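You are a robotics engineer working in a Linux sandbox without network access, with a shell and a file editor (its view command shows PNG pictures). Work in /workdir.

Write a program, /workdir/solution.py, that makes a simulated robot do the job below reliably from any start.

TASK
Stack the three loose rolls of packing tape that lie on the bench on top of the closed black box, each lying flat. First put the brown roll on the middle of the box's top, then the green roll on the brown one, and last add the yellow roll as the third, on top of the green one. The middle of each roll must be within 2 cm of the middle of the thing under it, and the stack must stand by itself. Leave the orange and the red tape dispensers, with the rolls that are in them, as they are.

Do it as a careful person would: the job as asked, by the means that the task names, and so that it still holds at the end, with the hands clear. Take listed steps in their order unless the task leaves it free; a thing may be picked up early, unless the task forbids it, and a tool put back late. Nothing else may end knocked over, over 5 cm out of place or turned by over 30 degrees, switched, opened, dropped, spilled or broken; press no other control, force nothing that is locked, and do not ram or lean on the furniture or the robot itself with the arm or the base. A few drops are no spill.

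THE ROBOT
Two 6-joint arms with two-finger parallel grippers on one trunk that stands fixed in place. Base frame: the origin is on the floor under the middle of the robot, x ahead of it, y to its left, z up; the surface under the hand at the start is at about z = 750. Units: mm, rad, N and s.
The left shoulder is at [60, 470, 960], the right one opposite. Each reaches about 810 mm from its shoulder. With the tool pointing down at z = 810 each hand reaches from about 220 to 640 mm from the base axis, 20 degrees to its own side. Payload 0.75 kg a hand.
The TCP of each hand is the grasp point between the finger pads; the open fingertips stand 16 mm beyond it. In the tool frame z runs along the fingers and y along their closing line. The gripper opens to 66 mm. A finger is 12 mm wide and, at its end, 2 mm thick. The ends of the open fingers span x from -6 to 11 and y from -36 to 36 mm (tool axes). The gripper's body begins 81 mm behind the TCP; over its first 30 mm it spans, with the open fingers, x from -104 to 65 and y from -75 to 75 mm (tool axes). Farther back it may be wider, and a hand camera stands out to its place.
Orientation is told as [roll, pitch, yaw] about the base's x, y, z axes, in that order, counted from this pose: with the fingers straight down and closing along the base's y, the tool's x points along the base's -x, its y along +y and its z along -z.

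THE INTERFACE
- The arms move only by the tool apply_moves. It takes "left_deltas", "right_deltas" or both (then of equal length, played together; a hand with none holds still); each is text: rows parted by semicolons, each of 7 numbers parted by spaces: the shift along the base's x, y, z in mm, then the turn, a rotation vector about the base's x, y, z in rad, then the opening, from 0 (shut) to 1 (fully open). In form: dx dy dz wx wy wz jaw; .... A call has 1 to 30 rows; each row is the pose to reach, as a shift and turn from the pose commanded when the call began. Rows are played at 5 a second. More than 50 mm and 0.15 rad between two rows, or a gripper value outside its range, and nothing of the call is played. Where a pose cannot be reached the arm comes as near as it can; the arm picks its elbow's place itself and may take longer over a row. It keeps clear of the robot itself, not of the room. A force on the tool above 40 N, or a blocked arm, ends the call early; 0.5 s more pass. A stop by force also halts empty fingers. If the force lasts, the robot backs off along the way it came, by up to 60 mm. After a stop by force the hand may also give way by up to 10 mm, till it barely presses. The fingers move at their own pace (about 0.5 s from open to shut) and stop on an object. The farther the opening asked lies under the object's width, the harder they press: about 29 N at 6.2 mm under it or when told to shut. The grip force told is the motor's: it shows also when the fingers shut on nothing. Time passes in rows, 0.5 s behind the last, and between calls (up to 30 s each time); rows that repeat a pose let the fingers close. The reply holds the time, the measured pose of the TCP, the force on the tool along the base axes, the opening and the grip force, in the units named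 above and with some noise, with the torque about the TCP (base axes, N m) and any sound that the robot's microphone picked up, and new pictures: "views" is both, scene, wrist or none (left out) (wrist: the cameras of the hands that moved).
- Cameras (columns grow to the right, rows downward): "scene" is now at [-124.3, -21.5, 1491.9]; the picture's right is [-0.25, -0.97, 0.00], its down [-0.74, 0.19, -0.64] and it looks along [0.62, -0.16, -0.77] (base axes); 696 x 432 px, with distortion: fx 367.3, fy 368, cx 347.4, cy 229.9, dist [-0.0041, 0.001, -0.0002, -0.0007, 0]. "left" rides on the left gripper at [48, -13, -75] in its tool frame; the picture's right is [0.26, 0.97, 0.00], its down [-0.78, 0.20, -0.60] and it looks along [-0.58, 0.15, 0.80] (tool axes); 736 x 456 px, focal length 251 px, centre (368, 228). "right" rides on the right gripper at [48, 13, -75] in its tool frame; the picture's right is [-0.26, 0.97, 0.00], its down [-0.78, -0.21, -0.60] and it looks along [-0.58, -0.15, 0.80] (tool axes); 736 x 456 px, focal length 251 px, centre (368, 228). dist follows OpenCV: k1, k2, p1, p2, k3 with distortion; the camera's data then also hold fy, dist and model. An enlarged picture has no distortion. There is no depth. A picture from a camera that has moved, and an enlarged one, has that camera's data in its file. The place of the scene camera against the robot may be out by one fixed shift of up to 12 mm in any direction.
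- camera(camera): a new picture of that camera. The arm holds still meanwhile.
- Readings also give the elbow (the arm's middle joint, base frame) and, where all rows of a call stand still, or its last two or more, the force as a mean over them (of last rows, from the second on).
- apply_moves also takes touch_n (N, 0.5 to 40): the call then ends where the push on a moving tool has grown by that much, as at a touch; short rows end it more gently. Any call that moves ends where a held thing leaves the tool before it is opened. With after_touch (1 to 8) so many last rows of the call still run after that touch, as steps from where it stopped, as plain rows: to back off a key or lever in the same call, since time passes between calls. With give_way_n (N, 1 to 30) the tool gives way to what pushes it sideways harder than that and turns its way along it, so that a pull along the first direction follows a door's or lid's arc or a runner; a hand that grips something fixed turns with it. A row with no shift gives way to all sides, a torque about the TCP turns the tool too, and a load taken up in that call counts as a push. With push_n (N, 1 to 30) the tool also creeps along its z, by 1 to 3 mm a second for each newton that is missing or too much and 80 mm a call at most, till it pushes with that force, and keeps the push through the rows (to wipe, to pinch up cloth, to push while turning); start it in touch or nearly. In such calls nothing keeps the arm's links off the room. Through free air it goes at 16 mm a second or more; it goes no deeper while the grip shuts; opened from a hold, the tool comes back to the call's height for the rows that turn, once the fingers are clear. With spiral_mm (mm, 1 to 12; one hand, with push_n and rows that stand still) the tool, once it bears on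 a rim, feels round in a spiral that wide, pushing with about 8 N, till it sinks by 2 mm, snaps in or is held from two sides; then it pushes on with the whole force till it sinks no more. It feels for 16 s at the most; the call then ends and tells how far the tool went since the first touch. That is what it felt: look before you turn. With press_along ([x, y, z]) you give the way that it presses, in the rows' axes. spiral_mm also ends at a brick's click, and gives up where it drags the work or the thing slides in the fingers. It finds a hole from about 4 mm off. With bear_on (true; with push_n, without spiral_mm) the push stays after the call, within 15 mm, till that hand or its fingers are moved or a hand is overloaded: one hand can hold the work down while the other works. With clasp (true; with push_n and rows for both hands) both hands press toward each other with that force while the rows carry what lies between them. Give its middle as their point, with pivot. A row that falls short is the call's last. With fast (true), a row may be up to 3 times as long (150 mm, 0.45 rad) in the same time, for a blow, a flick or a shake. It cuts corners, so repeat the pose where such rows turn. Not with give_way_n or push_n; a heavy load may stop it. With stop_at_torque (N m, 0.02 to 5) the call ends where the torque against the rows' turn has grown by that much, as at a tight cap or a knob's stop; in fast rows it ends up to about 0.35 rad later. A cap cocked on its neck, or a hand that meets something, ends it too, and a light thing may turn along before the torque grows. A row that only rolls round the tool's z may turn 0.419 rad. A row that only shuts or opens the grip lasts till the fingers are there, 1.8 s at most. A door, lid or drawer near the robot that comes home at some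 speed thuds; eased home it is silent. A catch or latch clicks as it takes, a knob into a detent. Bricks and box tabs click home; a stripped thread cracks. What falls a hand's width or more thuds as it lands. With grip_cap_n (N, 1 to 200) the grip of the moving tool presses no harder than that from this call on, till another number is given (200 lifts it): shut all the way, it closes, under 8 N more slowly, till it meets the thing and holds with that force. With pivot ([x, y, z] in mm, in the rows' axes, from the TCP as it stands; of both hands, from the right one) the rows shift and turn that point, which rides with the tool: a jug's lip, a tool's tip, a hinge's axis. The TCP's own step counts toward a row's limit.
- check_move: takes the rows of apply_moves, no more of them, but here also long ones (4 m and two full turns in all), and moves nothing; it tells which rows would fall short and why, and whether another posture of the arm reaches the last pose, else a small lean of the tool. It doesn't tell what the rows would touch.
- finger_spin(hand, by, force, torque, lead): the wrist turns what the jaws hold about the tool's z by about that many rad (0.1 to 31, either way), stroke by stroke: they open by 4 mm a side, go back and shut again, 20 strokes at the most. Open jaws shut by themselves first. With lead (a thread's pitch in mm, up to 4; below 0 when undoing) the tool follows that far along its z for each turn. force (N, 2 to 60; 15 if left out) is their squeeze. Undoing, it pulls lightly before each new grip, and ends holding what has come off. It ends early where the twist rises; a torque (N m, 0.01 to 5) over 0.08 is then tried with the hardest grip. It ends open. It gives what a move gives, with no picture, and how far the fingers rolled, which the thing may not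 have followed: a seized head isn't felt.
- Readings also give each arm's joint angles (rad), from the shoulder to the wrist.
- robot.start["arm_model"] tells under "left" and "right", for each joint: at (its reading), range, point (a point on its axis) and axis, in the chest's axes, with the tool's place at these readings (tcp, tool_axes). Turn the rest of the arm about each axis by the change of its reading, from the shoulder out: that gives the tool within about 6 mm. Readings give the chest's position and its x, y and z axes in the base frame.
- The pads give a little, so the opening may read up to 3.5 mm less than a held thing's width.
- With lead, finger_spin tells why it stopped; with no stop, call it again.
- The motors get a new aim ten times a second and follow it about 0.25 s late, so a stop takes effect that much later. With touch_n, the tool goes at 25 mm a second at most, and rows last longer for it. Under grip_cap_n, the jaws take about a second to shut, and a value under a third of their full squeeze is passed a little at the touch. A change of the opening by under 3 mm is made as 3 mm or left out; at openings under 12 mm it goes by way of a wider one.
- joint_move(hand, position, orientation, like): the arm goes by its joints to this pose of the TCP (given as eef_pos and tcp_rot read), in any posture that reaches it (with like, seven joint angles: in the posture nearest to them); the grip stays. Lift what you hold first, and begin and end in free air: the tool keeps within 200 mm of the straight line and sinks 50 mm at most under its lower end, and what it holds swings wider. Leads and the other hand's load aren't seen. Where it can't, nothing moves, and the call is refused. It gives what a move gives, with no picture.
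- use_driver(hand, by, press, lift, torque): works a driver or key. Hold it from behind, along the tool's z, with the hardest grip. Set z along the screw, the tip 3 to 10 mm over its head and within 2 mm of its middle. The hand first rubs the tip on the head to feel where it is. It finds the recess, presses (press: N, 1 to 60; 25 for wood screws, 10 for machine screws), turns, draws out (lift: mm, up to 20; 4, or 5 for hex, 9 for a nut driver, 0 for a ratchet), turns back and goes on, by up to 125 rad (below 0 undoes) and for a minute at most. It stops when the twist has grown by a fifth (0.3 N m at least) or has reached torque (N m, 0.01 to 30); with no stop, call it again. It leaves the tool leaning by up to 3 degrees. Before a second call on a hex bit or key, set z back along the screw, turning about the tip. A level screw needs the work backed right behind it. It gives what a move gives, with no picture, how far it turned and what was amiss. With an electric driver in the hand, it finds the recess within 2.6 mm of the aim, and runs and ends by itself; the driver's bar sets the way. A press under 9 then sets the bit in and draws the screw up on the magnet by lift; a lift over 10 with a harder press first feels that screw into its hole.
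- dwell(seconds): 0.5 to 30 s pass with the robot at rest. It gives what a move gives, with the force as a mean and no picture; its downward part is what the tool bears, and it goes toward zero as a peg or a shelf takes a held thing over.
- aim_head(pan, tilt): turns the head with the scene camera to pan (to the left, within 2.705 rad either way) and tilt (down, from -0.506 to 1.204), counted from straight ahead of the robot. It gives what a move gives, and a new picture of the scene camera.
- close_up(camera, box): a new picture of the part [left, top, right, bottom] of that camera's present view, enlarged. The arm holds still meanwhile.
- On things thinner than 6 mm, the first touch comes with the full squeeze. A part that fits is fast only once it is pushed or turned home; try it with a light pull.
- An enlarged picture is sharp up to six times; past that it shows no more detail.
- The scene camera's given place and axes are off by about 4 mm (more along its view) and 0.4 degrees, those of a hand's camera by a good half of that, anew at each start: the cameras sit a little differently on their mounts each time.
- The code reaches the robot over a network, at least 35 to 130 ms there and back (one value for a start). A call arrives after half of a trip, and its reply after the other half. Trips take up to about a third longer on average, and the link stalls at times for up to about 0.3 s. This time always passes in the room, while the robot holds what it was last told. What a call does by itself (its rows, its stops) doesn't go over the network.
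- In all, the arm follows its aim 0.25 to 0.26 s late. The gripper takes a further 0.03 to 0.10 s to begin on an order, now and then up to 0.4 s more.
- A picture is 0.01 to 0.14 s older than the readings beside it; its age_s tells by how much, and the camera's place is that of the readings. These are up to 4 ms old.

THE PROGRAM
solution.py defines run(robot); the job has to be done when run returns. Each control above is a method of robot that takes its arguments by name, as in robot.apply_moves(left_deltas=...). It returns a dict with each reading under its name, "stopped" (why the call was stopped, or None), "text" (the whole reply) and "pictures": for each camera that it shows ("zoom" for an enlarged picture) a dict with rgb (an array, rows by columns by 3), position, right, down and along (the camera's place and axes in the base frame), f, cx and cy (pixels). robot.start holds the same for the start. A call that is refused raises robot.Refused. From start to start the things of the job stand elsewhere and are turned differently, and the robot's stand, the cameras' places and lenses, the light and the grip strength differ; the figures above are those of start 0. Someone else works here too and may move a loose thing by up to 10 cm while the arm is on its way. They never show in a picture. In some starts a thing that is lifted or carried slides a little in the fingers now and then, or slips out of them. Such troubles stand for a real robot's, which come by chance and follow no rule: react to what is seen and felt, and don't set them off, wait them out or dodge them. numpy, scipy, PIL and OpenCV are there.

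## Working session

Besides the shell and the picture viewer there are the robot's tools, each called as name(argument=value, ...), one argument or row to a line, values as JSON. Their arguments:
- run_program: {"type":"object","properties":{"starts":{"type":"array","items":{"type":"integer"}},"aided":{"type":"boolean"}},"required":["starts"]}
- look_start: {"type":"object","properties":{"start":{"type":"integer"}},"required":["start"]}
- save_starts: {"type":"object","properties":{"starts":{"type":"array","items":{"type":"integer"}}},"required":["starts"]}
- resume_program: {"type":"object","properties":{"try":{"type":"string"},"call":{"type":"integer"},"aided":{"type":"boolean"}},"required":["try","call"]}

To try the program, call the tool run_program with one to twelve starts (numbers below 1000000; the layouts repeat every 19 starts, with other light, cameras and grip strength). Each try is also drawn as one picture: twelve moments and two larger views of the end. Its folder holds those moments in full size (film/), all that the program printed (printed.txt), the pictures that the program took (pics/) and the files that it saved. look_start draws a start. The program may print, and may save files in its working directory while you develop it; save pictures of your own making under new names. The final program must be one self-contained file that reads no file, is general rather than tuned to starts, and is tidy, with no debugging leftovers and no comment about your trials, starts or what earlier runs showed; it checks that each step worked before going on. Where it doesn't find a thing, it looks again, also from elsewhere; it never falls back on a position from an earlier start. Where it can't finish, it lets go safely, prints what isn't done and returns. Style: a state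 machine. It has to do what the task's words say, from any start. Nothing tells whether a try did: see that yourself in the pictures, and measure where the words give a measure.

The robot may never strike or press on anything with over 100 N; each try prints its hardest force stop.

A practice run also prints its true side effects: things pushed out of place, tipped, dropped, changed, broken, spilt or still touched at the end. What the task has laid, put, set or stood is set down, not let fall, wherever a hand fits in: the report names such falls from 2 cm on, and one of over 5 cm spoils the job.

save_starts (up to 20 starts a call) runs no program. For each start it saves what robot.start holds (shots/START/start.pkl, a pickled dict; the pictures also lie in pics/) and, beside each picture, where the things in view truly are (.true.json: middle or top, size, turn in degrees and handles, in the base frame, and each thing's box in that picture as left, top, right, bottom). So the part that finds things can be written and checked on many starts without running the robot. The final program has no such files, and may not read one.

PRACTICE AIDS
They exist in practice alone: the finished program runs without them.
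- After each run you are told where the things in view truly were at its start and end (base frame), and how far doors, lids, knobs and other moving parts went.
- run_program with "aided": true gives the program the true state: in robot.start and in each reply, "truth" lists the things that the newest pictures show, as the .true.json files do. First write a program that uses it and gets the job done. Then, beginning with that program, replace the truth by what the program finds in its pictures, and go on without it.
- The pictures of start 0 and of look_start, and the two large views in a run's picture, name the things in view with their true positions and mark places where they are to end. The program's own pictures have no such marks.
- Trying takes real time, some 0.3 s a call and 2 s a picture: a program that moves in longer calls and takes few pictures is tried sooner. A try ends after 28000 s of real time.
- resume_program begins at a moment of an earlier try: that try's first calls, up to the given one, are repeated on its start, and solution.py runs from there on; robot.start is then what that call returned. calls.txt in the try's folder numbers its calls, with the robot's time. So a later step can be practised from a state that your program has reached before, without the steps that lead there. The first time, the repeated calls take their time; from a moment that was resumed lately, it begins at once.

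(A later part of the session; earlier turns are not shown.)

View /workdir/pics/a.png

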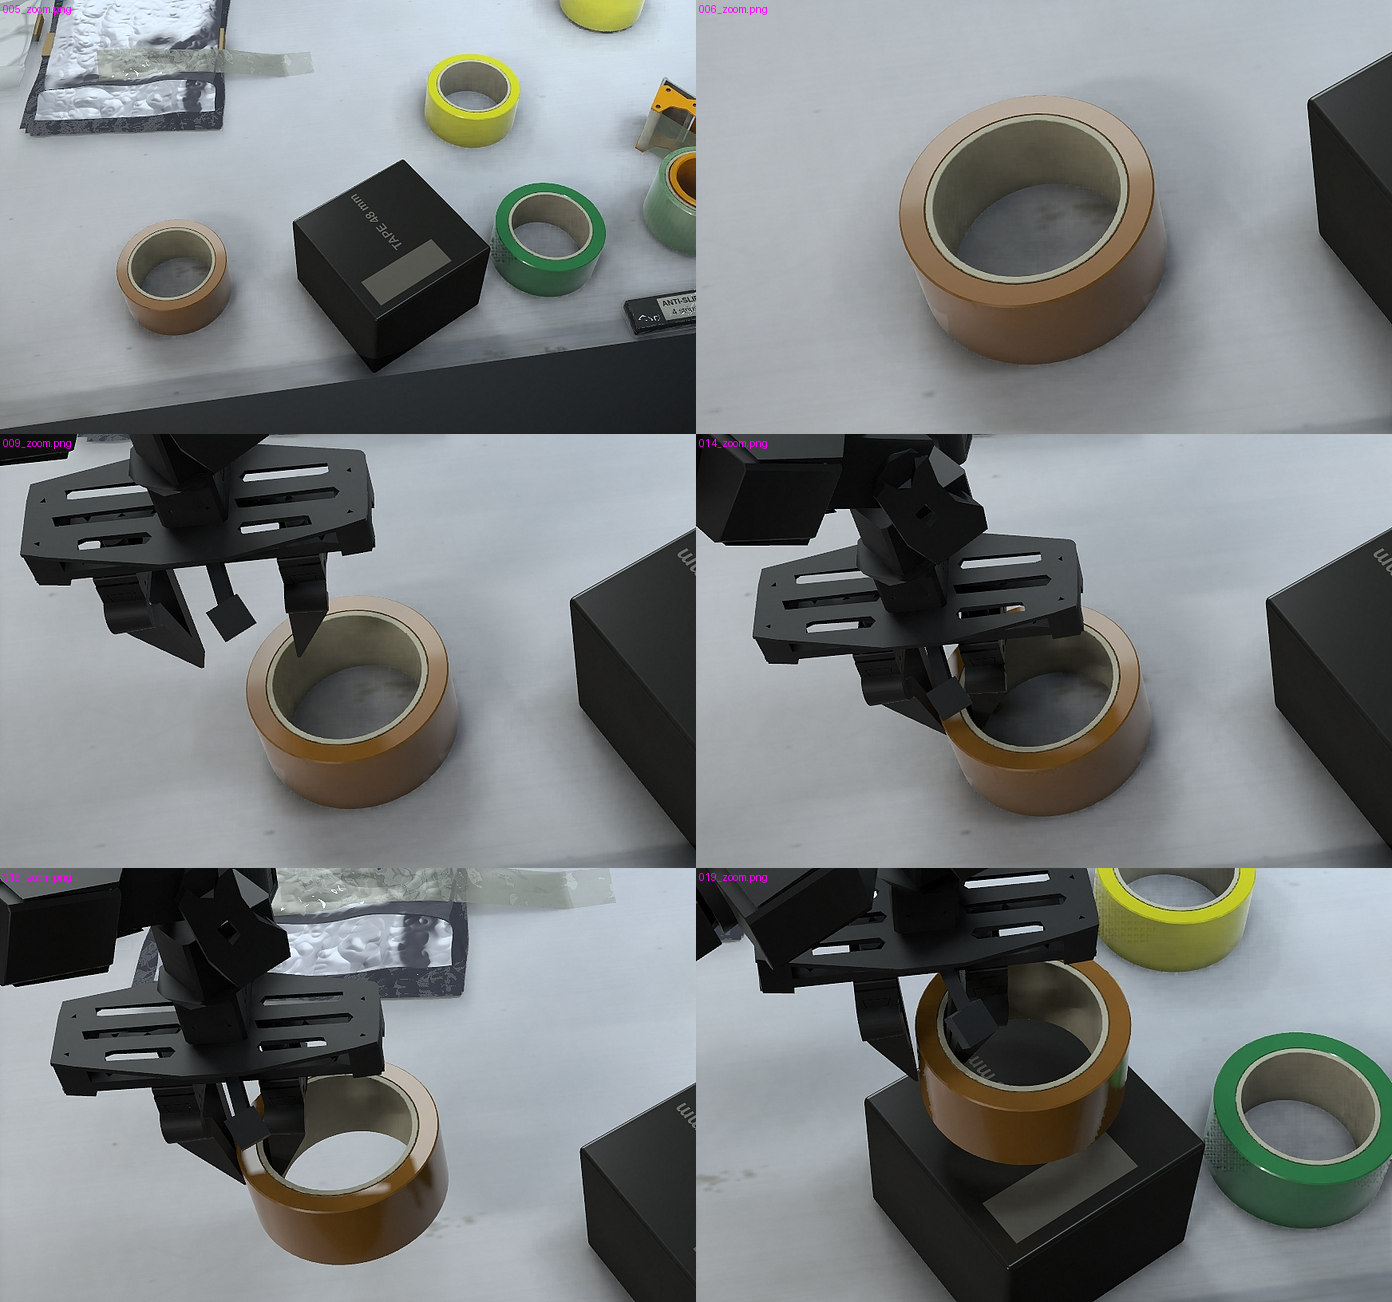

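View /workdir/pics/b.png

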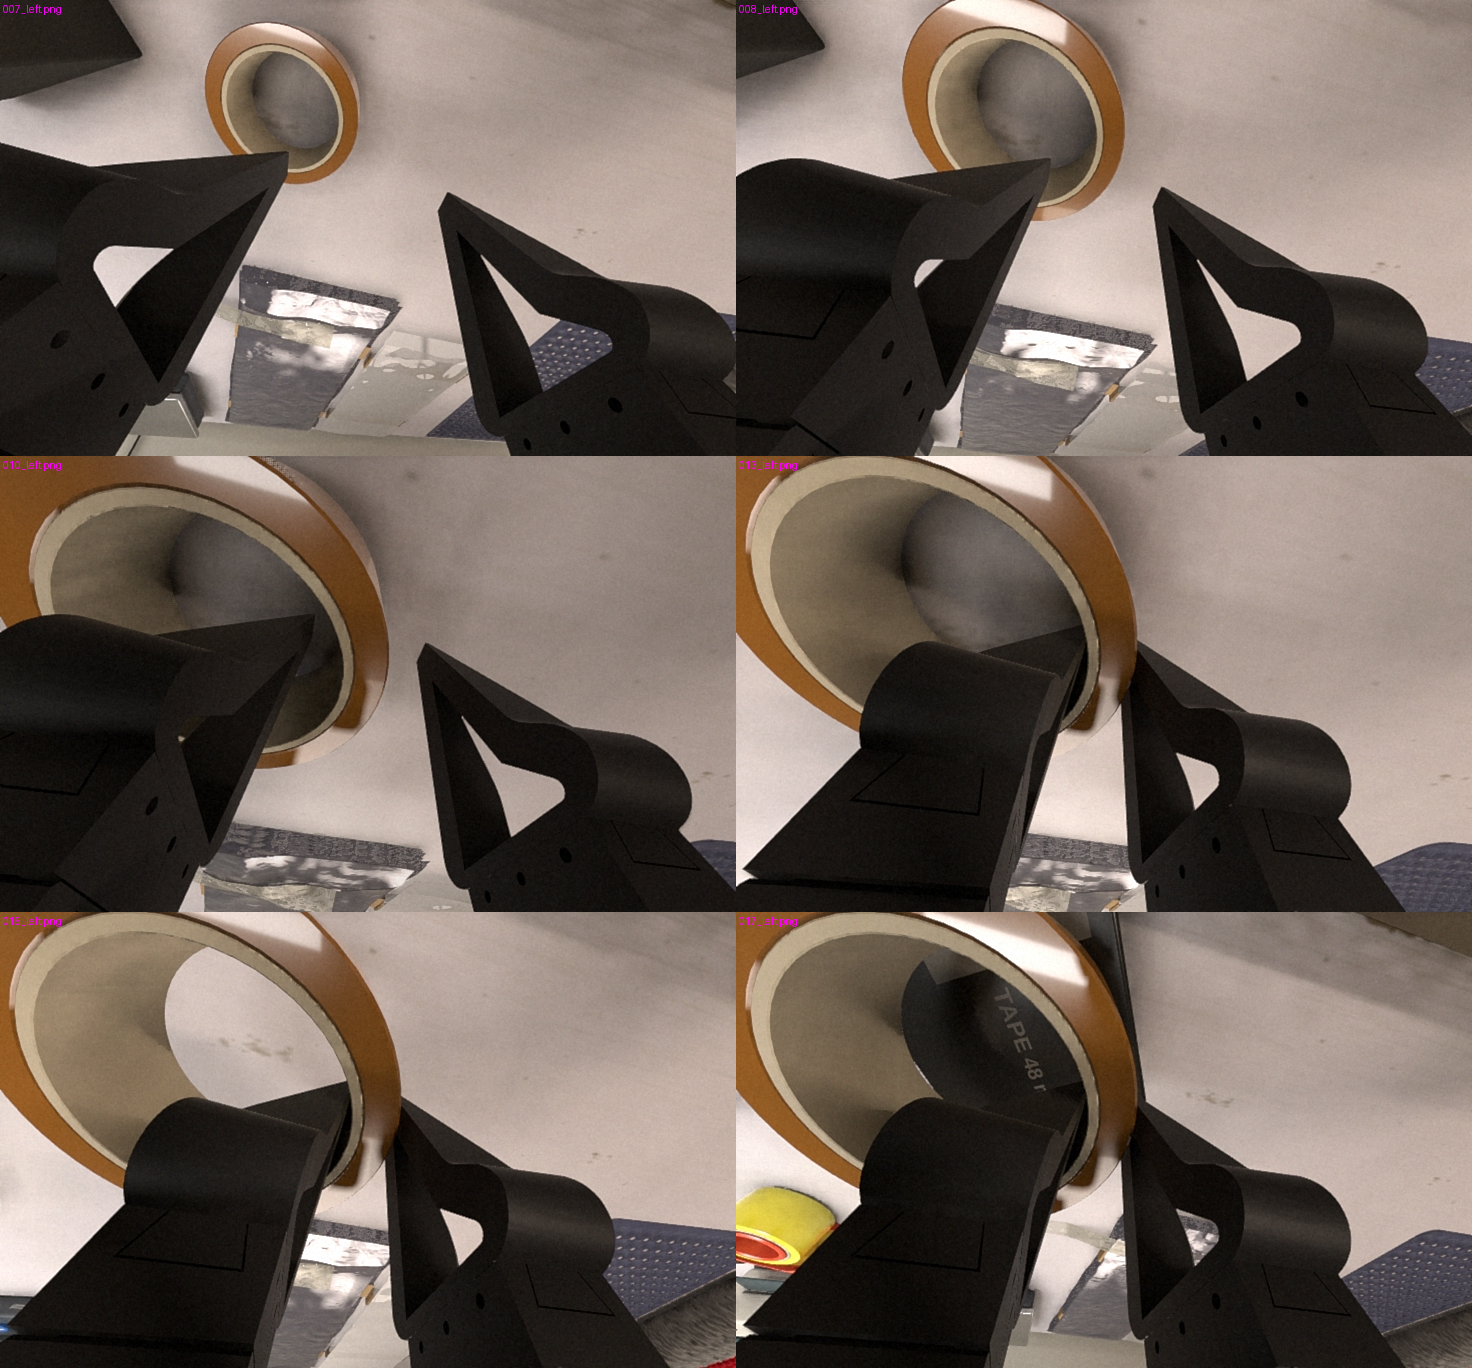

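```bash
cd /workdir; cat > tri.py <<'EOF'
import numpy as np,pickle
P=np.array([48,-13,-75.]);r=np.array([.26,.97,0]);d=np.array([-.78,.2,-.6]);a=np.array([-.58,.15,.8])
def ray(u,v): return a+r*(u-368)/251+d*(v-228)/251
def tri(p1,o1,p2,o2,s):
    A=np.c_[ray(*p1),-ray(*p2)];b=np.array([0,s*(o1-o2)/2,0]);t=np.linalg.lstsq(A,b,rcond=None)[0]
    X=P+ray(*p1)*t[0];X[1]-=s*o1/2;return X.round(1)
for n,p1,p2 in [('tip',(447,193),(401,184)),('knee',(553,268),(494,256)),('hole',(615,405),(566-1,855-456)),('padbase',(499,433),(1143-736,882-456)),('bulge',(650,325),(1255-736,765-456)),('bulge far',(733,340),(1351-736,780-456))]:
    print(n,tri(p1,66,p2,46 if n=='hole' else 14.8,1))
for s,pts in [(3,[(20,378),(440,275)]),(12,[(170,312),(540,287)]),(7,[(100,367),(500,352)]),(0,[(0,401),(575,271)])]:
    c=pickle.load(open(f'shots/{s}/start.pkl','rb'))['pictures']['scene']
    for u,v in pts:
        R=c['along']+c['right']*(u-c['cx'])/c['f']+c['down']*(v-c['cy'])/c['f']
        print(s,[(c['position']+R*(z-c['position'][2])/R[2]).round() for z in (750,800,833)])
EOF
python3 tri.py; for s in 0 3 5 8 12 16; do cat shots/$s/pics/000_scene.json | grep -o '"dist.*\]'; done; python3 -c "
import json
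for n in ['007_left','015_left']: print(open(f'/workdir/runs/002_start0/pics/{n}.json').read())
import pickle
s,L=pickle.load(open('/workdir/runs/002_start0/log.pkl','rb'))
print(L[14][2].keys()); print(L[14][2]['truth']); print(L[15][2]['stopped'],'|',L[17][2]['stopped']); print(L[15][2].keys())
"
```

```text
tip [-3.9 10.9 42.7]
knee [-1.6 40.8 -6.9]
hole [ 11.    6.7 -59.1]
padbase [-23.    7.8 -54.7]
bulge [ 22.9  10.2 -50.8]
bulge far [ 23.8  26.6 -51.6]
3 [array([211., 566., 750.]), array([188., 527., 800.]), array([173., 501., 833.])]
3 [array([ 271., -316.,  750.]), array([ 244., -296.,  800.]), array([ 227., -283.,  833.])]
12 [array([207., 463., 750.]), array([184., 432., 800.]), array([170., 411., 833.])]
12 [array([ 218., -589.,  750.]), array([ 194., -550.,  800.]), array([ 179., -524.,  833.])]
7 [array([223., 521., 750.]), array([201., 486., 800.]), array([186., 463., 833.])]
7 [array([ 221., -360.,  750.]), array([ 199., -336.,  800.]), array([ 184., -321.,  833.])]
0 [array([233., 566., 750.]), array([209., 526., 800.]), array([193., 500., 833.])]
0 [array([ 214., -676.,  750.]), array([ 191., -632.,  800.]), array([ 176., -603.,  833.])]
"dist": [-0.0041, 0.001, -0.0002, -0.0007, 0]
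"dist": [-0.0041, 0.001, -0.0002, -0.0007, 0]
"dist": [-0.0041, 0.001, -0.0002, -0.0007, 0]
"dist": [-0.0041, 0.001, -0.0002, -0.0007, 0]
"dist": [-0.0041, 0.001, -0.0002, -0.0007, 0]
"dist": [-0.0041, 0.001, -0.0002, -0.0007, 0]
{"position": [285.7, 129.8, 980.1], "right": [-0.2576, 0.9662, -0.0057], "down": [0.7719, 0.2094, 0.6003], "along": [0.5812, 0.1502, -0.7997], "f": 251.0, "cx": 368.0, "cy": 228.0, "age_s": 0.106}
{"position": [291.2, 123.8, 953.0], "right": [-0.2516, 0.9669, 0.0423], "down": [0.7929, 0.1808, 0.5818], "along": [0.5549, 0.18, -0.8122], "f": 251.0, "cx": 368.0, "cy": 228.0, "age_s": 0.095}
dict_keys(['stopped', 'text', '3.87 times; it has an f, cx and cy of its own', 'truth', 'pictures'])
[{'name': 'tape roll', 'centre': [331.0, 97.0, 869.0], 'size': [107.0, 101.0, 48.0], 'yaw': -95.0, 'tilt': 2, 'foot_top_z': [842.0, 895.0]}, {'name': 'tape box', 'centre': [307.0, -114.0, 800.0], 'size': [130.0, 130.0, 100.0], 'yaw': 27.0, 'tilt': 0, 'foot_top_z': [750.0, 850.0]}, {'name': 'tape roll', 'centre': [330.0, -280.0, 774.0], 'size': [111.0, 105.0, 48.0], 'yaw': -90.0, 'tilt': 0, 'foot_top_z': [750.0, 798.0]}, {'name': 'tape roll', 'centre': [530.0, -250.0, 774.0], 'size': [107.0, 101.0, 48.0], 'yaw': -90.0, 'tilt': 0, 'foot_top_z': [750.0, 798.0]}, {'name': 'tape dispenser', 'centre': [390.0, -448.0, 783.0], 'size': [122.0, 176.0, 67.0], 'yaw': -60.0, 'tilt': 0, 'foot_top_z': [750.0, 817.0]}, {'name': 'tape dispenser', 'centre': [716.0, -430.0, 783.0], 'size': [122.0, 180.0, 67.0], 'yaw': -2.0, 'tilt': 0, 'foot_top_z': [750.0, 817.0]}, {'name': 'green tape roll', 'centre': [348.0, -445.0, 784.0], 'moves': 'turns', 'axis': [0.0, 0.0, 1.0], 'pivot': [348.0, -445.0, 783.0], 'now': -0.0, 'shut_open': [0.0, 360.0]}, {'name': 'anti-slip strip pack', 'centre':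 [242.0, -465.0, 757.0], 'size': [250.0, 34.0, 14.0], 'yaw': -88.0, 'tilt': 0, 'foot_top_z': [750.0, 764.0]}, {'name': 'used tape strip', 'centre': [642.0, 46.0, 768.0], 'corners': [[663.0, -79.0, 750.0], [658.0, 172.0, 791.0], [620.0, 171.0, 777.0], [625.0, -80.0, 750.0]], 'top_z': 791.0, 'own_corners': [[663.0, -79.0, 750.0], [658.0, 172.0, 791.0], [620.0, 171.0, 777.0], [625.0, -80.0, 750.0]], 'lies_open': 1.0}, {'name': 'shoe box', 'centre': [412.0, -657.0, 790.0], 'size': [156.0, 248.0, 80.0], 'yaw': -90.0, 'tilt': 0, 'foot_top_z': [750.0, 830.0]}, {'name': 'stretch film roll', 'centre': [475.0, -669.0, 776.0], 'size': [46.0, 46.0, 86.0], 'yaw': -120.0, 'tilt': 90, 'foot_top_z': [753.0, 799.0]}]
None | stopped in row 3 (left hand): the force on the tool changed by as much as was asked; the commanded pose now lies on the row's line, as far along as the tool got
dict_keys(['stopped', 'text', 'time_s', 'left_eef_pos', 'left_tcp_rot', 'left_ft_force', 'left_torque', 'left_opening', 'left_grasp_force', 'left_joint angles', 'left_elbow', 'left hand out of reach, approached as far as the arm can', 'right_eef_pos', 'right_tcp_rot', 'right_ft_force', 'right_torque', 'right_opening', 'right_grasp_force', 'right_joint angles', 'right_elbow', "left joints allow a turn about the tool's z of", 'chest position', 'chest axes', 'head pan, tilt', 'truth', 'pictures'])
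```

```bash
cd /workdir; mkdir -p src; cat > src/aided.py <<'EOF'
import numpy as np, pickle
from scipy.spatial.transform import Rotation as Rot
UP=np.array([0,0,1.]); R0=np.diag([-1.,1,-1])
SH={'left':np.array([60,470,960.]),'right':np.array([60,-470,960.])}
PARK={'left':[300,400,1060,0,0,0],'right':[300,-480,1060,0,0,0]}
def wrap(a): return (a+np.pi)%(2*np.pi)-np.pi
def axes_of(p): return (Rot.from_rotvec([p[3],p[4],0])*Rot.from_rotvec([0,0,p[5]])).as_matrix()@R0
def pose_of(hand,pos,R):
    z=R[:,2]; ax=np.cross(-UP,z); s=np.linalg.norm(ax); t=ax/max(s,1e-9)*np.arctan2(s,-z[2])
    M=Rot.from_rotvec(-t).as_matrix()@R@R0; yaw=np.arctan2(M[1,0],M[0,0])
    w=pos-200*z-SH[hand]; a=np.arctan2(w[1],w[0])
    return np.r_[pos,t[:2],a+wrap(yaw-a)]
def reach(hand,p): return np.linalg.norm(p[:3]-200*axes_of(p)[:,2]-SH[hand])
def grasp_pose(hand,c,phi,side,lean,rm=44.5,depth=20):
    u=np.array([np.cos(phi),np.sin(phi),0]); y=side*u; x0=np.cross(y,-UP)
    z=-UP*np.cos(lean)-x0*np.sin(lean); x=np.cross(y,z)
    R=np.c_[x,y,z]; return pose_of(hand,c+UP*(24-depth)+rm*u-2.5*x0,R)
LOG=[]
def run(robot):
    st={'r':robot.start,'T':robot.start['truth']}
    def call(name,tag='',**k):
        r=getattr(robot,name)(**k); LOG.append((name,tag,k,r))
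        if 'left_eef_pos' in r: st['r']=r
        if r.get('truth') and name!='apply_moves': st['T']=r['truth']
        return r
    def cur(h): return pose_of(h,np.array(st['r'][h+'_eef_pos']),Rot.from_euler('xyz',st['r'][h+'_tcp_rot']).as_matrix()@R0)
    def rows(h,way,jaw,step):
        p0=cur(h); a=p0; out=[]
        for b in way:
            b=np.array(b,float); n=int(max(1,np.ceil(np.linalg.norm((b-a)[:3])/step),np.ceil(np.linalg.norm((b-a)[3:])/.13)))
            for i in range(n):
                p=a+(b-a)*(i+1)/n; out.append(np.r_[p[:3]-p0[:3],Rot.from_matrix(axes_of(p)@axes_of(p0).T).as_rotvec(),jaw])
            a=b
        return out+[out[-1]]
    def txt(rs): return ';'.join(' '.join('%.4f'%v for v in x) for x in rs)
    def move(h,way,jaw,step=40,tag='',**k):
        r=call('apply_moves',tag,**{h+'_deltas':txt(rows(h,way,jaw,step))},**k)
        e=cur(h)-way[-1]
        print(len(LOG),tag,h,'t',r['time_s'],'err',e[:3].round(1),e[3:].round(3),'F',r[h+'_ft_force'],'open',r[h+'_opening'],r[h+'_grasp_force'],'elb',r[h+'_joint angles'][3],r['stopped'] or '',[k for k in r if 'reach' in k or 'sound' in k or 'heard' in k])
        return r
    def settle(h,p,jaw,tag,n=3):
        for i in range(n):
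            if np.linalg.norm((cur(h)-p)[:3])<2.5: break
            move(h,[p],jaw,tag=tag+' settle')
    def zoom(p,half,tag):
        c=st['c']; d=np.array(p)-c['position']; z=d@c['along']; u=c['cx']+c['f']*(d@c['right'])/z; v=c['cy']+c['f']*(d@c['down'])/z
        h=half*c['f']/z
        return call('close_up',tag,camera='scene',box=[max(0,int(u-h*1.6)),max(0,int(v-h)),min(696,int(u+h*1.6)),min(432,int(v+h))])
    def tr(c): 
        return min([t for t in st['T'] if t['name']=='tape roll'],key=lambda t:np.linalg.norm(np.array(t['centre'])-c))
    try:
        rolls=[np.array(t['centre']) for t in st['T'] if t['name']=='tape roll']
        for h in PARK: move(h,[np.r_[cur(h)[:2],1060,0,0,0],PARK[h]],1)
        st['c']=call('aim_head','survey',pan=-0.1,tilt=0.88)['pictures']['scene']
        zoom([420,-60,780],290,'wide')
        for k,c in enumerate(rolls):
            box=np.array([t['centre'] for t in st['T'] if t['name']=='tape box'][0])
            goal=box+UP*(50+24+48*k)
            zoom(goal-UP*50,130,'stack')
            zoom(c,90,'roll'); c=np.array(tr(c)['centre'])
            best=None
            for h in SH:
              for side in(1,-1):
                for lean in np.radians([0,15,25,35,45]):
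                    def cost(cc,phi,lift):
                        p=grasp_pose(h,cc,phi,side,lean); w=p[:3]-SH[h]
                        return (max(0,reach(h,p+np.r_[0,0,lift,0,0,0])-545)/20)**2+.3*(p[5]-np.arctan2(w[1],w[0]))**2,p
                    A=[]
                    for phi in np.radians(np.arange(0,360,10)):
                        s,p=cost(c,phi,80); q=c+70*np.array([np.cos(phi),np.sin(phi),0])
                        for t in st['T']:
                            d=np.linalg.norm((np.array(t['centre'])-q)[:2])
                            if t['name']=='tape box': s+=(max(0,150-d)/20)**2
                            if t['name'] in('green tape roll','tape dispenser','yellow tape roll'): s+=(max(0,110-d)/20)**2
                        A.append((s,p))
                    a=min(A,key=lambda x:x[0]); b=min((cost(goal,phi,45) for phi in np.radians(np.arange(0,360,10))),key=lambda x:x[0])
                    s=a[0]+b[0]+(lean/.35)**2
                    if best is None or s<best[0]: best=(s,h,side,lean,a[1],b[1])
            s,h,side,lean,g,pl=best; print('PLAN',k,s,h,side,lean,g.round(2),pl.round(2),reach(h,g),reach(h,pl))
            Z=np.r_[0,0,1,0,0,0.]; back=np.r_[-axes_of(g)[:,2],0,0,0]
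            look=g+back*100
            top=max(look[2],goal[2]+20)
            move(h,[np.r_[look[:2],top,look[3:]],look],.7,tag='look',views='wrist')
            zoom(c,130,'hover'); t=tr(c); c2=np.array(t['centre']); print('  roll now',c2-c)
            g[:3]+=c2-c; c=c2
            move(h,[g+Z*55],.7,tag='pre'); settle(h,g+Z*55,.7,'pre'); call('camera','pre',camera=h)
            move(h,[g],.7,step=15,tag='down',touch_n=15,views='wrist')
            move(h,[cur(h)],0,tag='shut',views='wrist')
            up=g+Z*80; ab=pl+Z*25; hi=np.r_[g[:2],ab[2]+15,g[3:]]
            while reach(h,hi)>580: d=(SH[h]-hi[:3])[:2]; hi[:2]+=5*d/np.linalg.norm(d)
            move(h,[up,hi,ab+Z*15,ab],0,tag='carry',views='wrist')
            for i in range(2):
                zoom(goal,120,'held'); t=tr(goal); print('  held',t['centre'],t['tilt'],t['foot_top_z'],'goal',goal)
                if i==0: move(h,[cur(h)+np.r_[goal+UP*18-t['centre'],(ab-cur(h))[3:]]],0,tag='align')
            if np.linalg.norm(np.array(t['centre'])-goal)>60:
                print('LOST'); move(h,[cur(h)+Z*30,PARK[h]],1); zoom([420,-60,780],290,'wide'); break
            move(h,[cur(h)+np.r_[goal-UP*15-t['centre'],0,0,0]],0,step=4,tag='lower',touch_n=6,views='wrist')
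            zoom(goal,120,'down'); t=tr(goal); print('  down',t['centre'],t['tilt'],t['foot_top_z'])
            move(h,[cur(h)],.6,tag='open')
            move(h,[cur(h)+Z*60],.6,step=20,tag='rise',views='wrist')
            move(h,[np.r_[PARK[h][:2],max(cur(h)[2],1000),PARK[h][3:]],PARK[h]],.7,tag='park')
            zoom([420,-60,780],290,'wide')
        zoom(goal-UP*50,130,'stack')
    finally:
        pickle.dump((robot.start,LOG),open('log.pkl','wb'))
EOF
cp src/aided.py solution.py
```

```text
(no output)
```

run_program(
  starts=[0,8,11,17],
  aided=true,
)

```text
start 0: the program ran to its end; ended at 78 s after 65 calls; force stops 0; side effects: none; picture: runs/003_start0/film.png
truly, at the start (base frame, mm): tape roll middle [340.0, 90.0, 774.0], turned -90.0 degrees; tape box middle [307.0, -114.0, 800.0], turned 27.0 degrees; tape roll middle [330.0, -280.0, 774.0], turned -90.0 degrees; tape roll middle [530.0, -250.0, 774.0], turned -90.0 degrees; tape dispenser middle [390.0, -448.0, 783.0], turned -60.0 degrees; tape dispenser middle [716.0, -430.0, 783.0], turned -2.0 degrees; green tape roll middle [348.0, -445.0, 784.0], turned to -0.0 degrees (shut 0.0, open 360.0); anti-slip strip pack middle [242.0, -465.0, 757.0], turned -88.0 degrees; used tape strip middle [642.0, 46.0, 768.0], its own corners [[663.0, -79.0, 750.0], [658.0, 172.0, 791.0], [620.0, 171.0, 777.0], [625.0, -80.0, 750.0]], 100% lying open; shoe box middle [412.0, -657.0, 790.0], turned -90.0 degrees; stretch film roll middle [475.0, -669.0, 776.0], turned -120.0 degrees; yellow tape roll middle [692.0, -462.0, 784.0], turned to -0.0 degrees (shut 0.0, open 360.0)
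truly, at the end (base frame, mm): tape roll middle [307.0, -116.0, 874.0], turned -86.0 degrees; tape box middle [307.0, -114.0, 800.0], turned 27.0 degrees; tape roll middle [306.0, -113.0, 922.0], turned -92.0 degrees; tape roll middle [530.0, -250.0, 774.0], turned -90.0 degrees; tape dispenser middle [390.0, -448.0, 783.0], turned -60.0 degrees; tape dispenser middle [716.0, -430.0, 783.0], turned -2.0 degrees; green tape roll middle [348.0, -445.0, 784.0], turned to -0.0 degrees (shut 0.0, open 360.0); anti-slip strip pack middle [242.0, -465.0, 757.0], turned -88.0 degrees; shoe box middle [412.0, -657.0, 790.0], turned -90.0 degrees; stretch film roll middle [475.0, -669.0, 776.0], turned -120.0 degrees
truly, parts that move: green tape roll turns from 0 (shut) to 360 (open) degrees: -0 at the start, -0 to -0 on the way, -0 at the end; yellow tape roll turns from 0 (shut) to 360 (open) degrees: -0 at the start, -0 to -0 on the way, -0 at the end; tare key slides from 0 (shut) to 3 (open) mm: -0 at the start, -0 to -0 on the way, -0 at the end; scale power key slides from 0 (shut) to 3 (open) mm: -0 at the start, -0 to -0 on the way, -0 at the end; printer power key slides from 0 (shut) to 3 (open) mm: -0 at the start, -0 to -0 on the way, -0 at the end
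9] open 39.3 0.1 elb 1.623  []
41 rise right t 49.9 err [  0.2  -0.9 -11.8] [-0.023  0.019  0.   ] F [-1.0, 0.2, -8.8] open 39.3 0.0 elb 1.494  []
42 park right t 53.0 err [ 0.3  0.5 10.6] [-0.002 -0.023 -0.   ] F [-0.6, 1.3, -9.1] open 46.3 0.0 elb 1.939  []
PLAN 2 4.0384627425664305e-05 right -1 0.0 [ 5.4757e+02 -2.9096e+02  7.7800e+02  0.0000e+00 -0.0000e+00  3.5000e-01] [ 3.4270e+02 -1.4069e+02  9.7400e+02  0.0000e+00 -0.0000e+00  8.7000e-01] 519.7138836868126 483.8995496737839
46 look right t 56.7 err [0.  0.4 9.3] [ 0.008 -0.022 -0.005] F [3.9, 1.1, 6.2] open 46.3 0.1 elb 1.204  []
  roll now [0. 0. 0.]
48 pre right t 58.1 err [ 1.3  1.8 -2. ] [0.001 0.003 0.004] F [4.1, 1.4, 5.3] open 46.3 0.1 elb 1.232  []
49 pre settle right t 59.1 err [-1.9 -0.6 -5.6] [-0.002  0.012  0.002] F [9.1, 3.7, 3.4] open 46.3 0.1 elb 1.244  []
50 pre settle right t 60.1 err [-2.2 -1.  -6.7] [-0.004  0.011  0.004] F [3.4, 1.3, -2.4] open 46.3 0.0 elb 1.25  []
51 pre settle right t 61.1 err [-2.6 -1.7 -6.2] [-0.007  0.017 -0.003] F [-8.4, -3.1, -6.0] open 46.3 0.2 elb 1.248  []
53 down right t 62.6 err [ 1.  -1.1 48.6] [-0.004 -0.005 -0.002] F [2.1, -0.3, -1.4] open 46.3 0.0 elb 1.25 stopped in row 2 (right hand): the force on the tool changed by as much as was asked; the commanded pose now lies on the row's line, as far along as the tool got []
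54 shut right t 64.0 err [-0.2  0.8 -1.1] [ 0.004 -0.003 -0.001] F [13.4, 4.9, 0.6] open 0.0 20.3 elb 1.255  []
55 carry right t 67.5 err [ 4.6  0.9 -2.6] [-0.009  0.008 -0.008] F [14.1, 15.3, 3.8] open 0.0 20.6 elb 1.398  []
  held [306.0, -113.0, 922.0] 0 [898.0, 946.0] goal [ 307. -114.  970.]
57 align right t 68.8 err [-0.5  1.9 -5.2] [-0.007  0.006  0.002] F [-0.2, -0.5, -8.1] open 0.0 20.1 elb 1.199  []
  held [306.0, -113.0, 922.0] 0 [898.0, 946.0] goal [ 307. -114.  970.]
59 lower right t 71.0 err [ -0.3   1.3 -10.4] [ 0.014 -0.012  0.001] F [10.3, 13.3, 8.5] open 0.0 20.1 elb 1.124 stopped in row 7 (right hand): the force on the tool changed by as much as was asked; the commanded pose now lies on the row's line, as far along as the tool got []
  down [306.0, -113.0, 922.0] 0 [898.0, 946.0]
61 open right t 73.2 err [-0.6 -0.5 -0.9] [-0.002  0.004  0.   ] F [-5.1, -3.0, -5.1] open 40.0 0.0 elb 1.127  []
62 rise right t 74.7 err [-1.  -1.2  5.9] [ 0.015 -0.015 -0.002] F [-15.1, -18.2, -16.7] open 40.0 0.1 elb 0.803  []
63 park right t 77.9 err [ 0.6 -0.5 -1.3] [0.002 0.012 0.005] F [12.3, 0.4, 7.4] open 46.0 0.0 elb 1.96  []

start 8: the program ran to its end; ended at 72 s after 60 calls; force stops 0; side effects: none; picture: runs/003_start8/film.png
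truly, at the start (base frame, mm): tape roll middle [340.0, 90.0, 774.0], turned -90.0 degrees; tape box middle [345.0, -119.0, 800.0], turned -128.0 degrees; tape roll middle [330.0, -280.0, 774.0], turned -90.0 degrees; tape roll middle [530.0, -250.0, 774.0], turned -90.0 degrees; tape dispenser middle [365.0, -469.0, 783.0], turned -90.0 degrees; tape dispenser middle [673.0, -513.0, 783.0], turned 16.0 degrees; green tape roll middle [330.0, -446.0, 784.0], turned to -0.0 degrees (shut 0.0, open 360.0); used tape strip middle [642.0, 46.0, 768.0], its own corners [[663.0, -79.0, 750.0], [658.0, 172.0, 791.0], [620.0, 171.0, 777.0], [625.0, -80.0, 750.0]], 100% lying open; anti-slip strip pack middle [242.0, -465.0, 757.0], turned -88.0 degrees
truly, at the end (base frame, mm): tape roll middle [347.0, -118.0, 874.0], turned -88.0 degrees; tape box middle [345.0, -119.0, 800.0], turned -128.0 degrees; tape roll middle [345.0, -119.0, 922.0], turned -72.0 degrees; tape roll middle [344.0, -119.0, 970.0], turned -59.0 degrees; tape dispenser middle [365.0, -469.0, 783.0], turned -90.0 degrees; tape dispenser middle [673.0, -513.0, 783.0], turned 16.0 degrees; green tape roll middle [330.0, -446.0, 784.0], turned to -0.0 degrees (shut 0.0, open 360.0); anti-slip strip pack middle [242.0, -465.0, 757.0], turned -88.0 degrees; shoe box middle [412.0, -657.0, 790.0], turned -90.0 degrees; stretch film roll middle [475.0, -669.0, 776.0], turned -120.0 degrees
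truly, parts that move: green tape roll turns from 0 (shut) to 360 (open) degrees: -0 at the start, -0 to -0 on the way, -0 at the end; yellow tape roll turns from 0 (shut) to 360 (open) degrees: -0 at the start, -0 to -0 on the way, -0 at the end; scale power key slides from 0 (shut) to 3 (open) mm: -0 at the start, -0 to -0 on the way, -0 at the end
8  0.006] F [2.2, 3.4, 5.4] open 16.4 33.0 elb 1.456  []
  held [345.0, -116.0, 943.0] 3 [915.0, 971.0] goal [ 345. -119.  922.]
36 lower right t 43.4 err [ 0.9 -0.1 17.4] [-0.004  0.     0.001] F [-7.5, -6.1, -3.2] open 16.4 32.9 elb 1.496 stopped in row 8 (right hand): the force on the tool changed by as much as was asked; the commanded pose now lies on the row's line, as far along as the tool got []
  down [346.0, -118.0, 924.0] 3 [897.0, 952.0]
38 open right t 45.0 err [ 0.1 -0.3  0.2] [-0.002  0.001  0.   ] F [0.8, 0.6, 1.0] open 39.5 0.0 elb 1.496  []
39 rise right t 46.4 err [ -0.1   0.6 -13. ] [-0.025  0.027  0.001] F [-2.8, -1.3, -10.0] open 39.5 0.0 elb 1.353  []
40 park right t 49.4 err [ 2.8  3.6 12.2] [-0.004 -0.021  0.003] F [-0.8, 1.7, -11.3] open 46.5 0.0 elb 1.927  []
PLAN 2 0.0010677613642367705 right 1 0.0 [ 5.0992e+02 -2.1021e+02  7.7800e+02  0.0000e+00 -0.0000e+00  5.2000e-01] [307.71 -94.58 974.     0.    -0.     1.05] 519.8436660237313 498.08999208641944
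44 look right t 52.9 err [ 0.2 -2.8  8. ] [ 0.009 -0.016 -0.005] F [5.8, 2.3, 6.9] open 46.5 0.0 elb 1.208  []
  roll now [0. 0. 0.]
46 pre right t 54.4 err [-0.6 -0.3 -0.2] [ 0.003 -0.002 -0.002] F [5.4, 2.4, 4.5] open 46.5 0.2 elb 1.253  []
48 down right t 57.4 err [-1.9 -2.4 -1.3] [-0.002 -0.001  0.002] F [0.0, -0.6, 5.7] open 46.5 0.0 elb 1.292  []
49 shut right t 58.6 err [ 0.   0.5 -0.4] [0.002 0.001 0.   ] F [6.4, 4.0, 7.1] open 14.3 32.6 elb 1.292  []
50 carry right t 62.2 err [  2.    0.9 -16.7] [-0.033  0.021 -0.007] F [12.9, 18.7, 3.7] open 14.3 32.8 elb 1.337  []
  held [345.0, -113.0, 981.0] 1 [956.0, 1006.0] goal [ 345. -119.  970.]
52 align right t 63.2 err [-1.6  3.1 -0.9] [ 0.    -0.     0.007] F [11.8, 20.2, 3.0] open 14.3 32.5 elb 1.377  []
  held [344.0, -115.0, 988.0] 1 [962.0, 1014.0] goal [ 345. -119.  970.]
54 lower right t 65.9 err [-1.1 -0.2 15.3] [ 0.017 -0.009 -0.   ] F [-7.9, -12.1, -7.0] open 14.3 33.2 elb 1.461 stopped in row 10 (right hand): the force on the tool changed by as much as was asked; the commanded pose now lies on the row's line, as far along as the tool got []
  down [344.0, -119.0, 970.0] 0 [946.0, 994.0]
56 open right t 67.5 err [ 0.  -0.1  0.1] [-0.001  0.     0.   ] F [-2.8, -2.7, -2.5] open 39.2 0.1 elb 1.459  []
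57 rise right t 68.9 err [ 0.6  2.1 -8.4] [-0.016  0.012  0.002] F [-5.2, -6.2, -9.4] open 39.2 0.0 elb 1.283  []
58 park right t 71.9 err [1.2 3.5 8. ] [-0.005 -0.016  0.002] F [-0.8, 1.0, -10.3] open 46.2 0.0 elb 1.943  []

start 11: the program ran to its end; ended at 78 s after 61 calls; force stops 0; side effects: none; picture: runs/003_start11/film.png
truly, at the start (base frame, mm): tape roll middle [340.0, 240.0, 774.0], turned -90.0 degrees; tape box middle [334.0, 28.0, 800.0], turned -70.0 degrees; tape roll middle [330.0, -130.0, 774.0], turned -90.0 degrees; tape roll middle [530.0, -100.0, 774.0], turned -90.0 degrees; tape dispenser middle [383.0, -303.0, 783.0], turned 2.0 degrees; tape dispenser middle [643.0, -295.0, 783.0], turned 35.0 degrees; green tape roll middle [361.0, -338.0, 784.0], turned to -0.0 degrees (shut 0.0, open 360.0); anti-slip strip pack middle [242.0, -315.0, 757.0], turned -88.0 degrees; used tape strip middle [642.0, 196.0, 768.0], its own corners [[663.0, 71.0, 750.0], [658.0, 322.0, 791.0], [620.0, 321.0, 777.0], [625.0, 70.0, 750.0]], 100% lying open
truly, at the end (base frame, mm): tape roll middle [332.0, 26.0, 874.0], turned -112.0 degrees; tape box middle [334.0, 28.0, 800.0], turned -70.0 degrees; tape roll middle [333.0, 30.0, 922.0], turned -103.0 degrees; tape roll middle [333.0, 30.0, 970.0], turned -89.0 degrees; tape dispenser middle [383.0, -303.0, 783.0], turned 2.0 degrees; tape dispenser middle [643.0, -295.0, 783.0], turned 35.0 degrees; shoe box middle [412.0, -507.0, 790.0], turned -90.0 degrees; green tape roll middle [361.0, -338.0, 784.0], turned to -0.0 degrees (shut 0.0, open 360.0); stretch film roll middle [475.0, -519.0, 776.0], turned -120.0 degrees; anti-slip strip pack middle [242.0, -315.0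, 757.0], turned -88.0 degrees; left long flap of the shipping carton middle [500.0, -833.0, 910.0], turned to 104.0 degrees (shut 0.0, open 170.0)
truly, parts that move: green tape roll turns from 0 (shut) to 360 (open) degrees: -0 at the start, -0 to -0 on the way, -0 at the end; left long flap of the shipping carton turns from 0 (shut) to 170 (open) degrees: 104 at the start, 104 to 104 on the way, 104 at the end; yellow tape roll turns from 0 (shut) to 360 (open) degrees: -0 at the start, -0 to -0 on the way, -0 at the end; tare key slides from 0 (shut) to 3 (open) mm: -0 at the start, -0 to -0 on the way, -0 at the end; scale power key slides from 0 (shut) to 3 (open) mm: -0 at the start, -0 to -0 on the way, -0 at the end; printer power key slides from 0 (shut) to 3 (open) mm: -0 at the start, -0 to -0 on the way, -0 at the end
ht t 45.8 err [-0.8  1.1 13.5] [ 0.006 -0.001 -0.003] F [-8.1, -11.2, -4.5] open 14.3 26.7 elb 1.203 stopped in row 7 (right hand): the force on the tool changed by as much as was asked; the commanded pose now lies on the row's line, as far along as the tool got []
  down [333.0, 29.0, 922.0] 1 [898.0, 947.0]
38 open right t 47.2 err [-0.5  0.3  0.4] [ 0.001  0.003 -0.002] F [-3.1, -3.0, -0.7] open 39.2 0.0 elb 1.201  []
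39 rise right t 48.7 err [  1.2   0.5 -10.9] [-0.02   0.008  0.001] F [-3.7, -5.5, -8.0] open 39.2 0.0 elb 1.033  []
40 park right t 52.4 err [ 1.1  0.8 14.7] [ 0.019 -0.017  0.   ] F [0.5, 0.4, -9.0] open 46.2 0.1 elb 1.92  []
PLAN 2 1.4134056442377472 right -1 0.2617993877991494 [ 5.4757e+02 -1.4096e+02  7.7800e+02  9.0000e-02 -2.5000e-01  3.5000e-01] [ 3.5157e+02 -1.2960e+01  9.7400e+02  9.0000e-02 -2.5000e-01  3.5000e-01] 538.2482872594795 543.0966941327489
44 look right t 56.8 err [-0.  -1.9  3.8] [-0.002 -0.016 -0.001] F [3.2, 1.2, 5.6] open 46.2 0.0 elb 1.262  []
  roll now [0. 0. 0.]
46 pre right t 58.3 err [-5.  -3.4 -4.5] [-0.008  0.007 -0.001] F [-16.7, -10.9, 2.7] open 46.2 0.0 elb 1.154  []
47 pre settle right t 59.4 err [1.3 1.7 0.7] [ 0.007 -0.003 -0.001] F [-19.0, -13.3, 1.1] open 46.2 0.1 elb 1.112  []
49 down right t 62.6 err [1.9 0.7 4.8] [ 0.003 -0.009 -0.002] F [3.3, 1.2, 6.0] open 46.2 0.1 elb 1.147  []
50 shut right t 63.9 err [-0.5 -0.1 -0.8] [-0.001  0.002  0.   ] F [1.4, -0.5, 6.2] open 12.7 27.2 elb 1.147  []
51 carry right t 67.4 err [  2.8   1.5 -13.1] [-0.026  0.01   0.006] F [8.6, 14.0, 4.6] open 12.2 26.8 elb 1.016  []
  held [335.0, 34.0, 977.0] 3 [948.0, 1005.0] goal [334.  28. 970.]
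53 align right t 68.7 err [-1.6  2.3 -9.8] [-0.016  0.009  0.005] F [13.3, 24.3, 2.9] open 12.2 26.6 elb 1.059  []
  held [332.0, 30.0, 978.0] 3 [950.0, 1006.0] goal [334.  28. 970.]
55 lower right t 71.1 err [-1.5  0.8 12.3] [ 0.024 -0.009 -0.006] F [-1.8, -1.0, -0.7] open 12.4 26.9 elb 1.134 stopped in row 7 (right hand): the force on the tool changed by as much as was asked; the commanded pose now lies on the row's line, as far along as the tool got []
  down [333.0, 30.0, 970.0] 0 [946.0, 994.0]
57 open right t 72.5 err [ 0.3 -0.3  0.6] [-0.002 -0.001 -0.002] F [4.2, 6.9, 4.0] open 39.4 0.0 elb 1.131  []
58 rise right t 74.0 err [ 0.1 -0.9  2.6] [ 0.006 -0.007 -0.002] F [-10.1, -18.9, -9.9] open 39.4 0.1 elb 0.925  []
59 park right t 77.4 err [0.8 3.8 1.1] [0.016 0.019 0.004] F [1.2, 1.6, -8.3] open 46.2 0.1 elb 1.948  []

start 17: the program ran to its end; ended at 76 s after 62 calls; force stops 0; side effects: none; picture: runs/003_start17/film.png
truly, at the start (base frame, mm): tape roll middle [340.0, 190.0, 774.0], turned -90.0 degrees; tape box middle [345.0, -16.0, 800.0], turned -42.0 degrees; tape roll middle [330.0, -180.0, 774.0], turned -90.0 degrees; tape roll middle [530.0, -150.0, 774.0], turned -90.0 degrees; tape dispenser middle [374.0, -354.0, 783.0], turned -169.0 degrees; tape dispenser middle [613.0, -303.0, 783.0], turned 71.0 degrees; green tape roll middle [391.0, -316.0, 784.0], turned to -0.0 degrees (shut 0.0, open 360.0); anti-slip strip pack middle [242.0, -365.0, 757.0], turned -89.0 degrees; yellow tape roll middle [636.0, -336.0, 784.0], turned to -0.0 degrees (shut 0.0, open 360.0); used tape strip middle [643.0, 146.0, 768.0], its own corners [[663.0, 21.0, 750.0], [658.0, 272.0, 791.0], [620.0, 271.0, 777.0], [625.0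, 20.0, 750.0]], 100% lying open; shoe box middle [412.0, -557.0, 790.0], turned -90.0 degrees
truly, at the end (base frame, mm): tape roll middle [347.0, -14.0, 874.0], turned -153.0 degrees; tape box middle [345.0, -16.0, 800.0], turned -42.0 degrees; tape roll middle [343.0, -17.0, 922.0], turned -32.0 degrees; tape roll middle [345.0, -15.0, 970.0], turned -53.0 degrees; tape dispenser middle [374.0, -354.0, 783.0], turned -169.0 degrees; tape dispenser middle [613.0, -303.0, 783.0], turned 71.0 degrees; shoe box middle [412.0, -557.0, 790.0], turned -90.0 degrees; anti-slip strip pack middle [242.0, -365.0, 757.0], turned -89.0 degrees; green tape roll middle [391.0, -316.0, 784.0], turned to -0.0 degrees (shut 0.0, open 360.0); stretch film roll middle [475.0, -569.0, 776.0], turned -120.0 degrees
truly, parts that move: green tape roll turns from 0 (shut) to 360 (open) degrees: -0 at the start, -0 to -0 on the way, -0 at the end; yellow tape roll turns from 0 (shut) to 360 (open) degrees: -0 at the start, -0 to -0 on the way, -0 at the end; tare key slides from 0 (shut) to 3 (open) mm: -0 at the start, -0 to -0 on the way, -0 at the end; scale power key slides from 0 (shut) to 3 (open) mm: -0 at the start, -0 to -0 on the way, -0 at the end
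nd): the force on the tool changed by as much as was asked; the commanded pose now lies on the row's line, as far along as the tool got []
  down [344.0, -16.0, 933.0] 3 [907.0, 960.0]
38 open right t 46.9 err [0.6 0.6 3. ] [ 0.002 -0.003  0.   ] F [-10.0, -17.9, -7.5] open 40.0 0.0 elb 1.066  []
39 rise right t 48.3 err [0.4 1.2 3.8] [ 0.007 -0.003  0.   ] F [-13.4, -25.4, -11.7] open 40.0 0.1 elb 0.833  []
40 park right t 52.3 err [ 0.3  3.2 -1.8] [-0.016  0.021  0.007] F [0.3, 0.8, -9.4] open 46.1 0.0 elb 1.96  []
PLAN 2 0.5645985789210102 right 1 0.2617993877991494 [ 5.0331e+02 -1.1430e+02  7.7800e+02  1.7000e-01 -2.0000e-01  7.0000e-01] [ 3.0404e+02  1.5700e+00  9.7400e+02  2.5000e-01 -9.0000e-02  1.2200e+00] 516.7408474673778 522.513424587902
44 look right t 56.3 err [ 0.3 -3.8  6.9] [ 0.012 -0.018 -0.014] F [4.4, 4.0, 5.7] open 46.1 0.1 elb 1.408  []
  roll now [0. 0. 0.]
46 pre right t 57.6 err [-4.1 -3.7 -6.9] [-0.011  0.017  0.002] F [-15.3, -12.9, 2.9] open 46.1 0.1 elb 1.283  []
47 pre settle right t 58.6 err [ 0.1  0.1 -3.2] [ 0.002 -0.001  0.002] F [-6.7, -6.2, 1.8] open 46.1 0.2 elb 1.271  []
48 pre settle right t 59.6 err [-0.5  0.6 -2. ] [0.001 0.003 0.002] F [-13.8, -11.4, -1.7] open 46.1 0.1 elb 1.265  []
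50 down right t 62.7 err [ 3.1  3.4 11. ] [ 0.011 -0.012  0.002] F [4.3, 3.4, 4.4] open 46.1 0.0 elb 1.281  []
51 shut right t 63.9 err [-0.2  0.2 -1.3] [-0.     0.002 -0.002] F [-2.3, -2.1, 6.7] open 15.0 20.9 elb 1.281  []
52 carry right t 67.3 err [  3.    1.2 -15.8] [-0.03  0.01 -0.01] F [11.9, 20.7, 5.7] open 15.0 20.6 elb 1.176  []
  held [351.0, -18.0, 970.0] 0 [946.0, 994.0] goal [345. -16. 970.]
54 align right t 68.5 err [-0.1  0.6 -7. ] [-0.009  0.002  0.003] F [8.1, 14.7, -0.9] open 15.0 20.9 elb 1.178  []
  held [346.0, -15.0, 981.0] 1 [956.0, 1006.0] goal [345. -16. 970.]
56 lower right t 69.7 err [ 0.1  0.5 21. ] [-0.001  0.004  0.001] F [7.3, 15.2, 4.6] open 15.0 21.0 elb 1.196 stopped in row 2 (right hand): the force on the tool changed by as much as was asked; the commanded pose now lies on the row's line, as far along as the tool got []
  down [345.0, -15.0, 976.0] 1 [951.0, 1001.0]
58 open right t 71.1 err [-0.8 -0.2 -5.2] [ 0.007 -0.001  0.007] F [10.3, 19.5, 3.0] open 39.9 0.1 elb 1.223  []
59 rise right t 72.5 err [-0.4  0.1  0.2] [ 0.004 -0.     0.004] F [-3.5, -8.4, -10.6] open 39.9 0.1 elb 1.025  []
60 park right t 76.1 err [ 1.   0.2 13.7] [-0.007 -0.018 -0.004] F [-0.6, 1.2, -10.6] open 45.9 0.1 elb 1.925  []
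```

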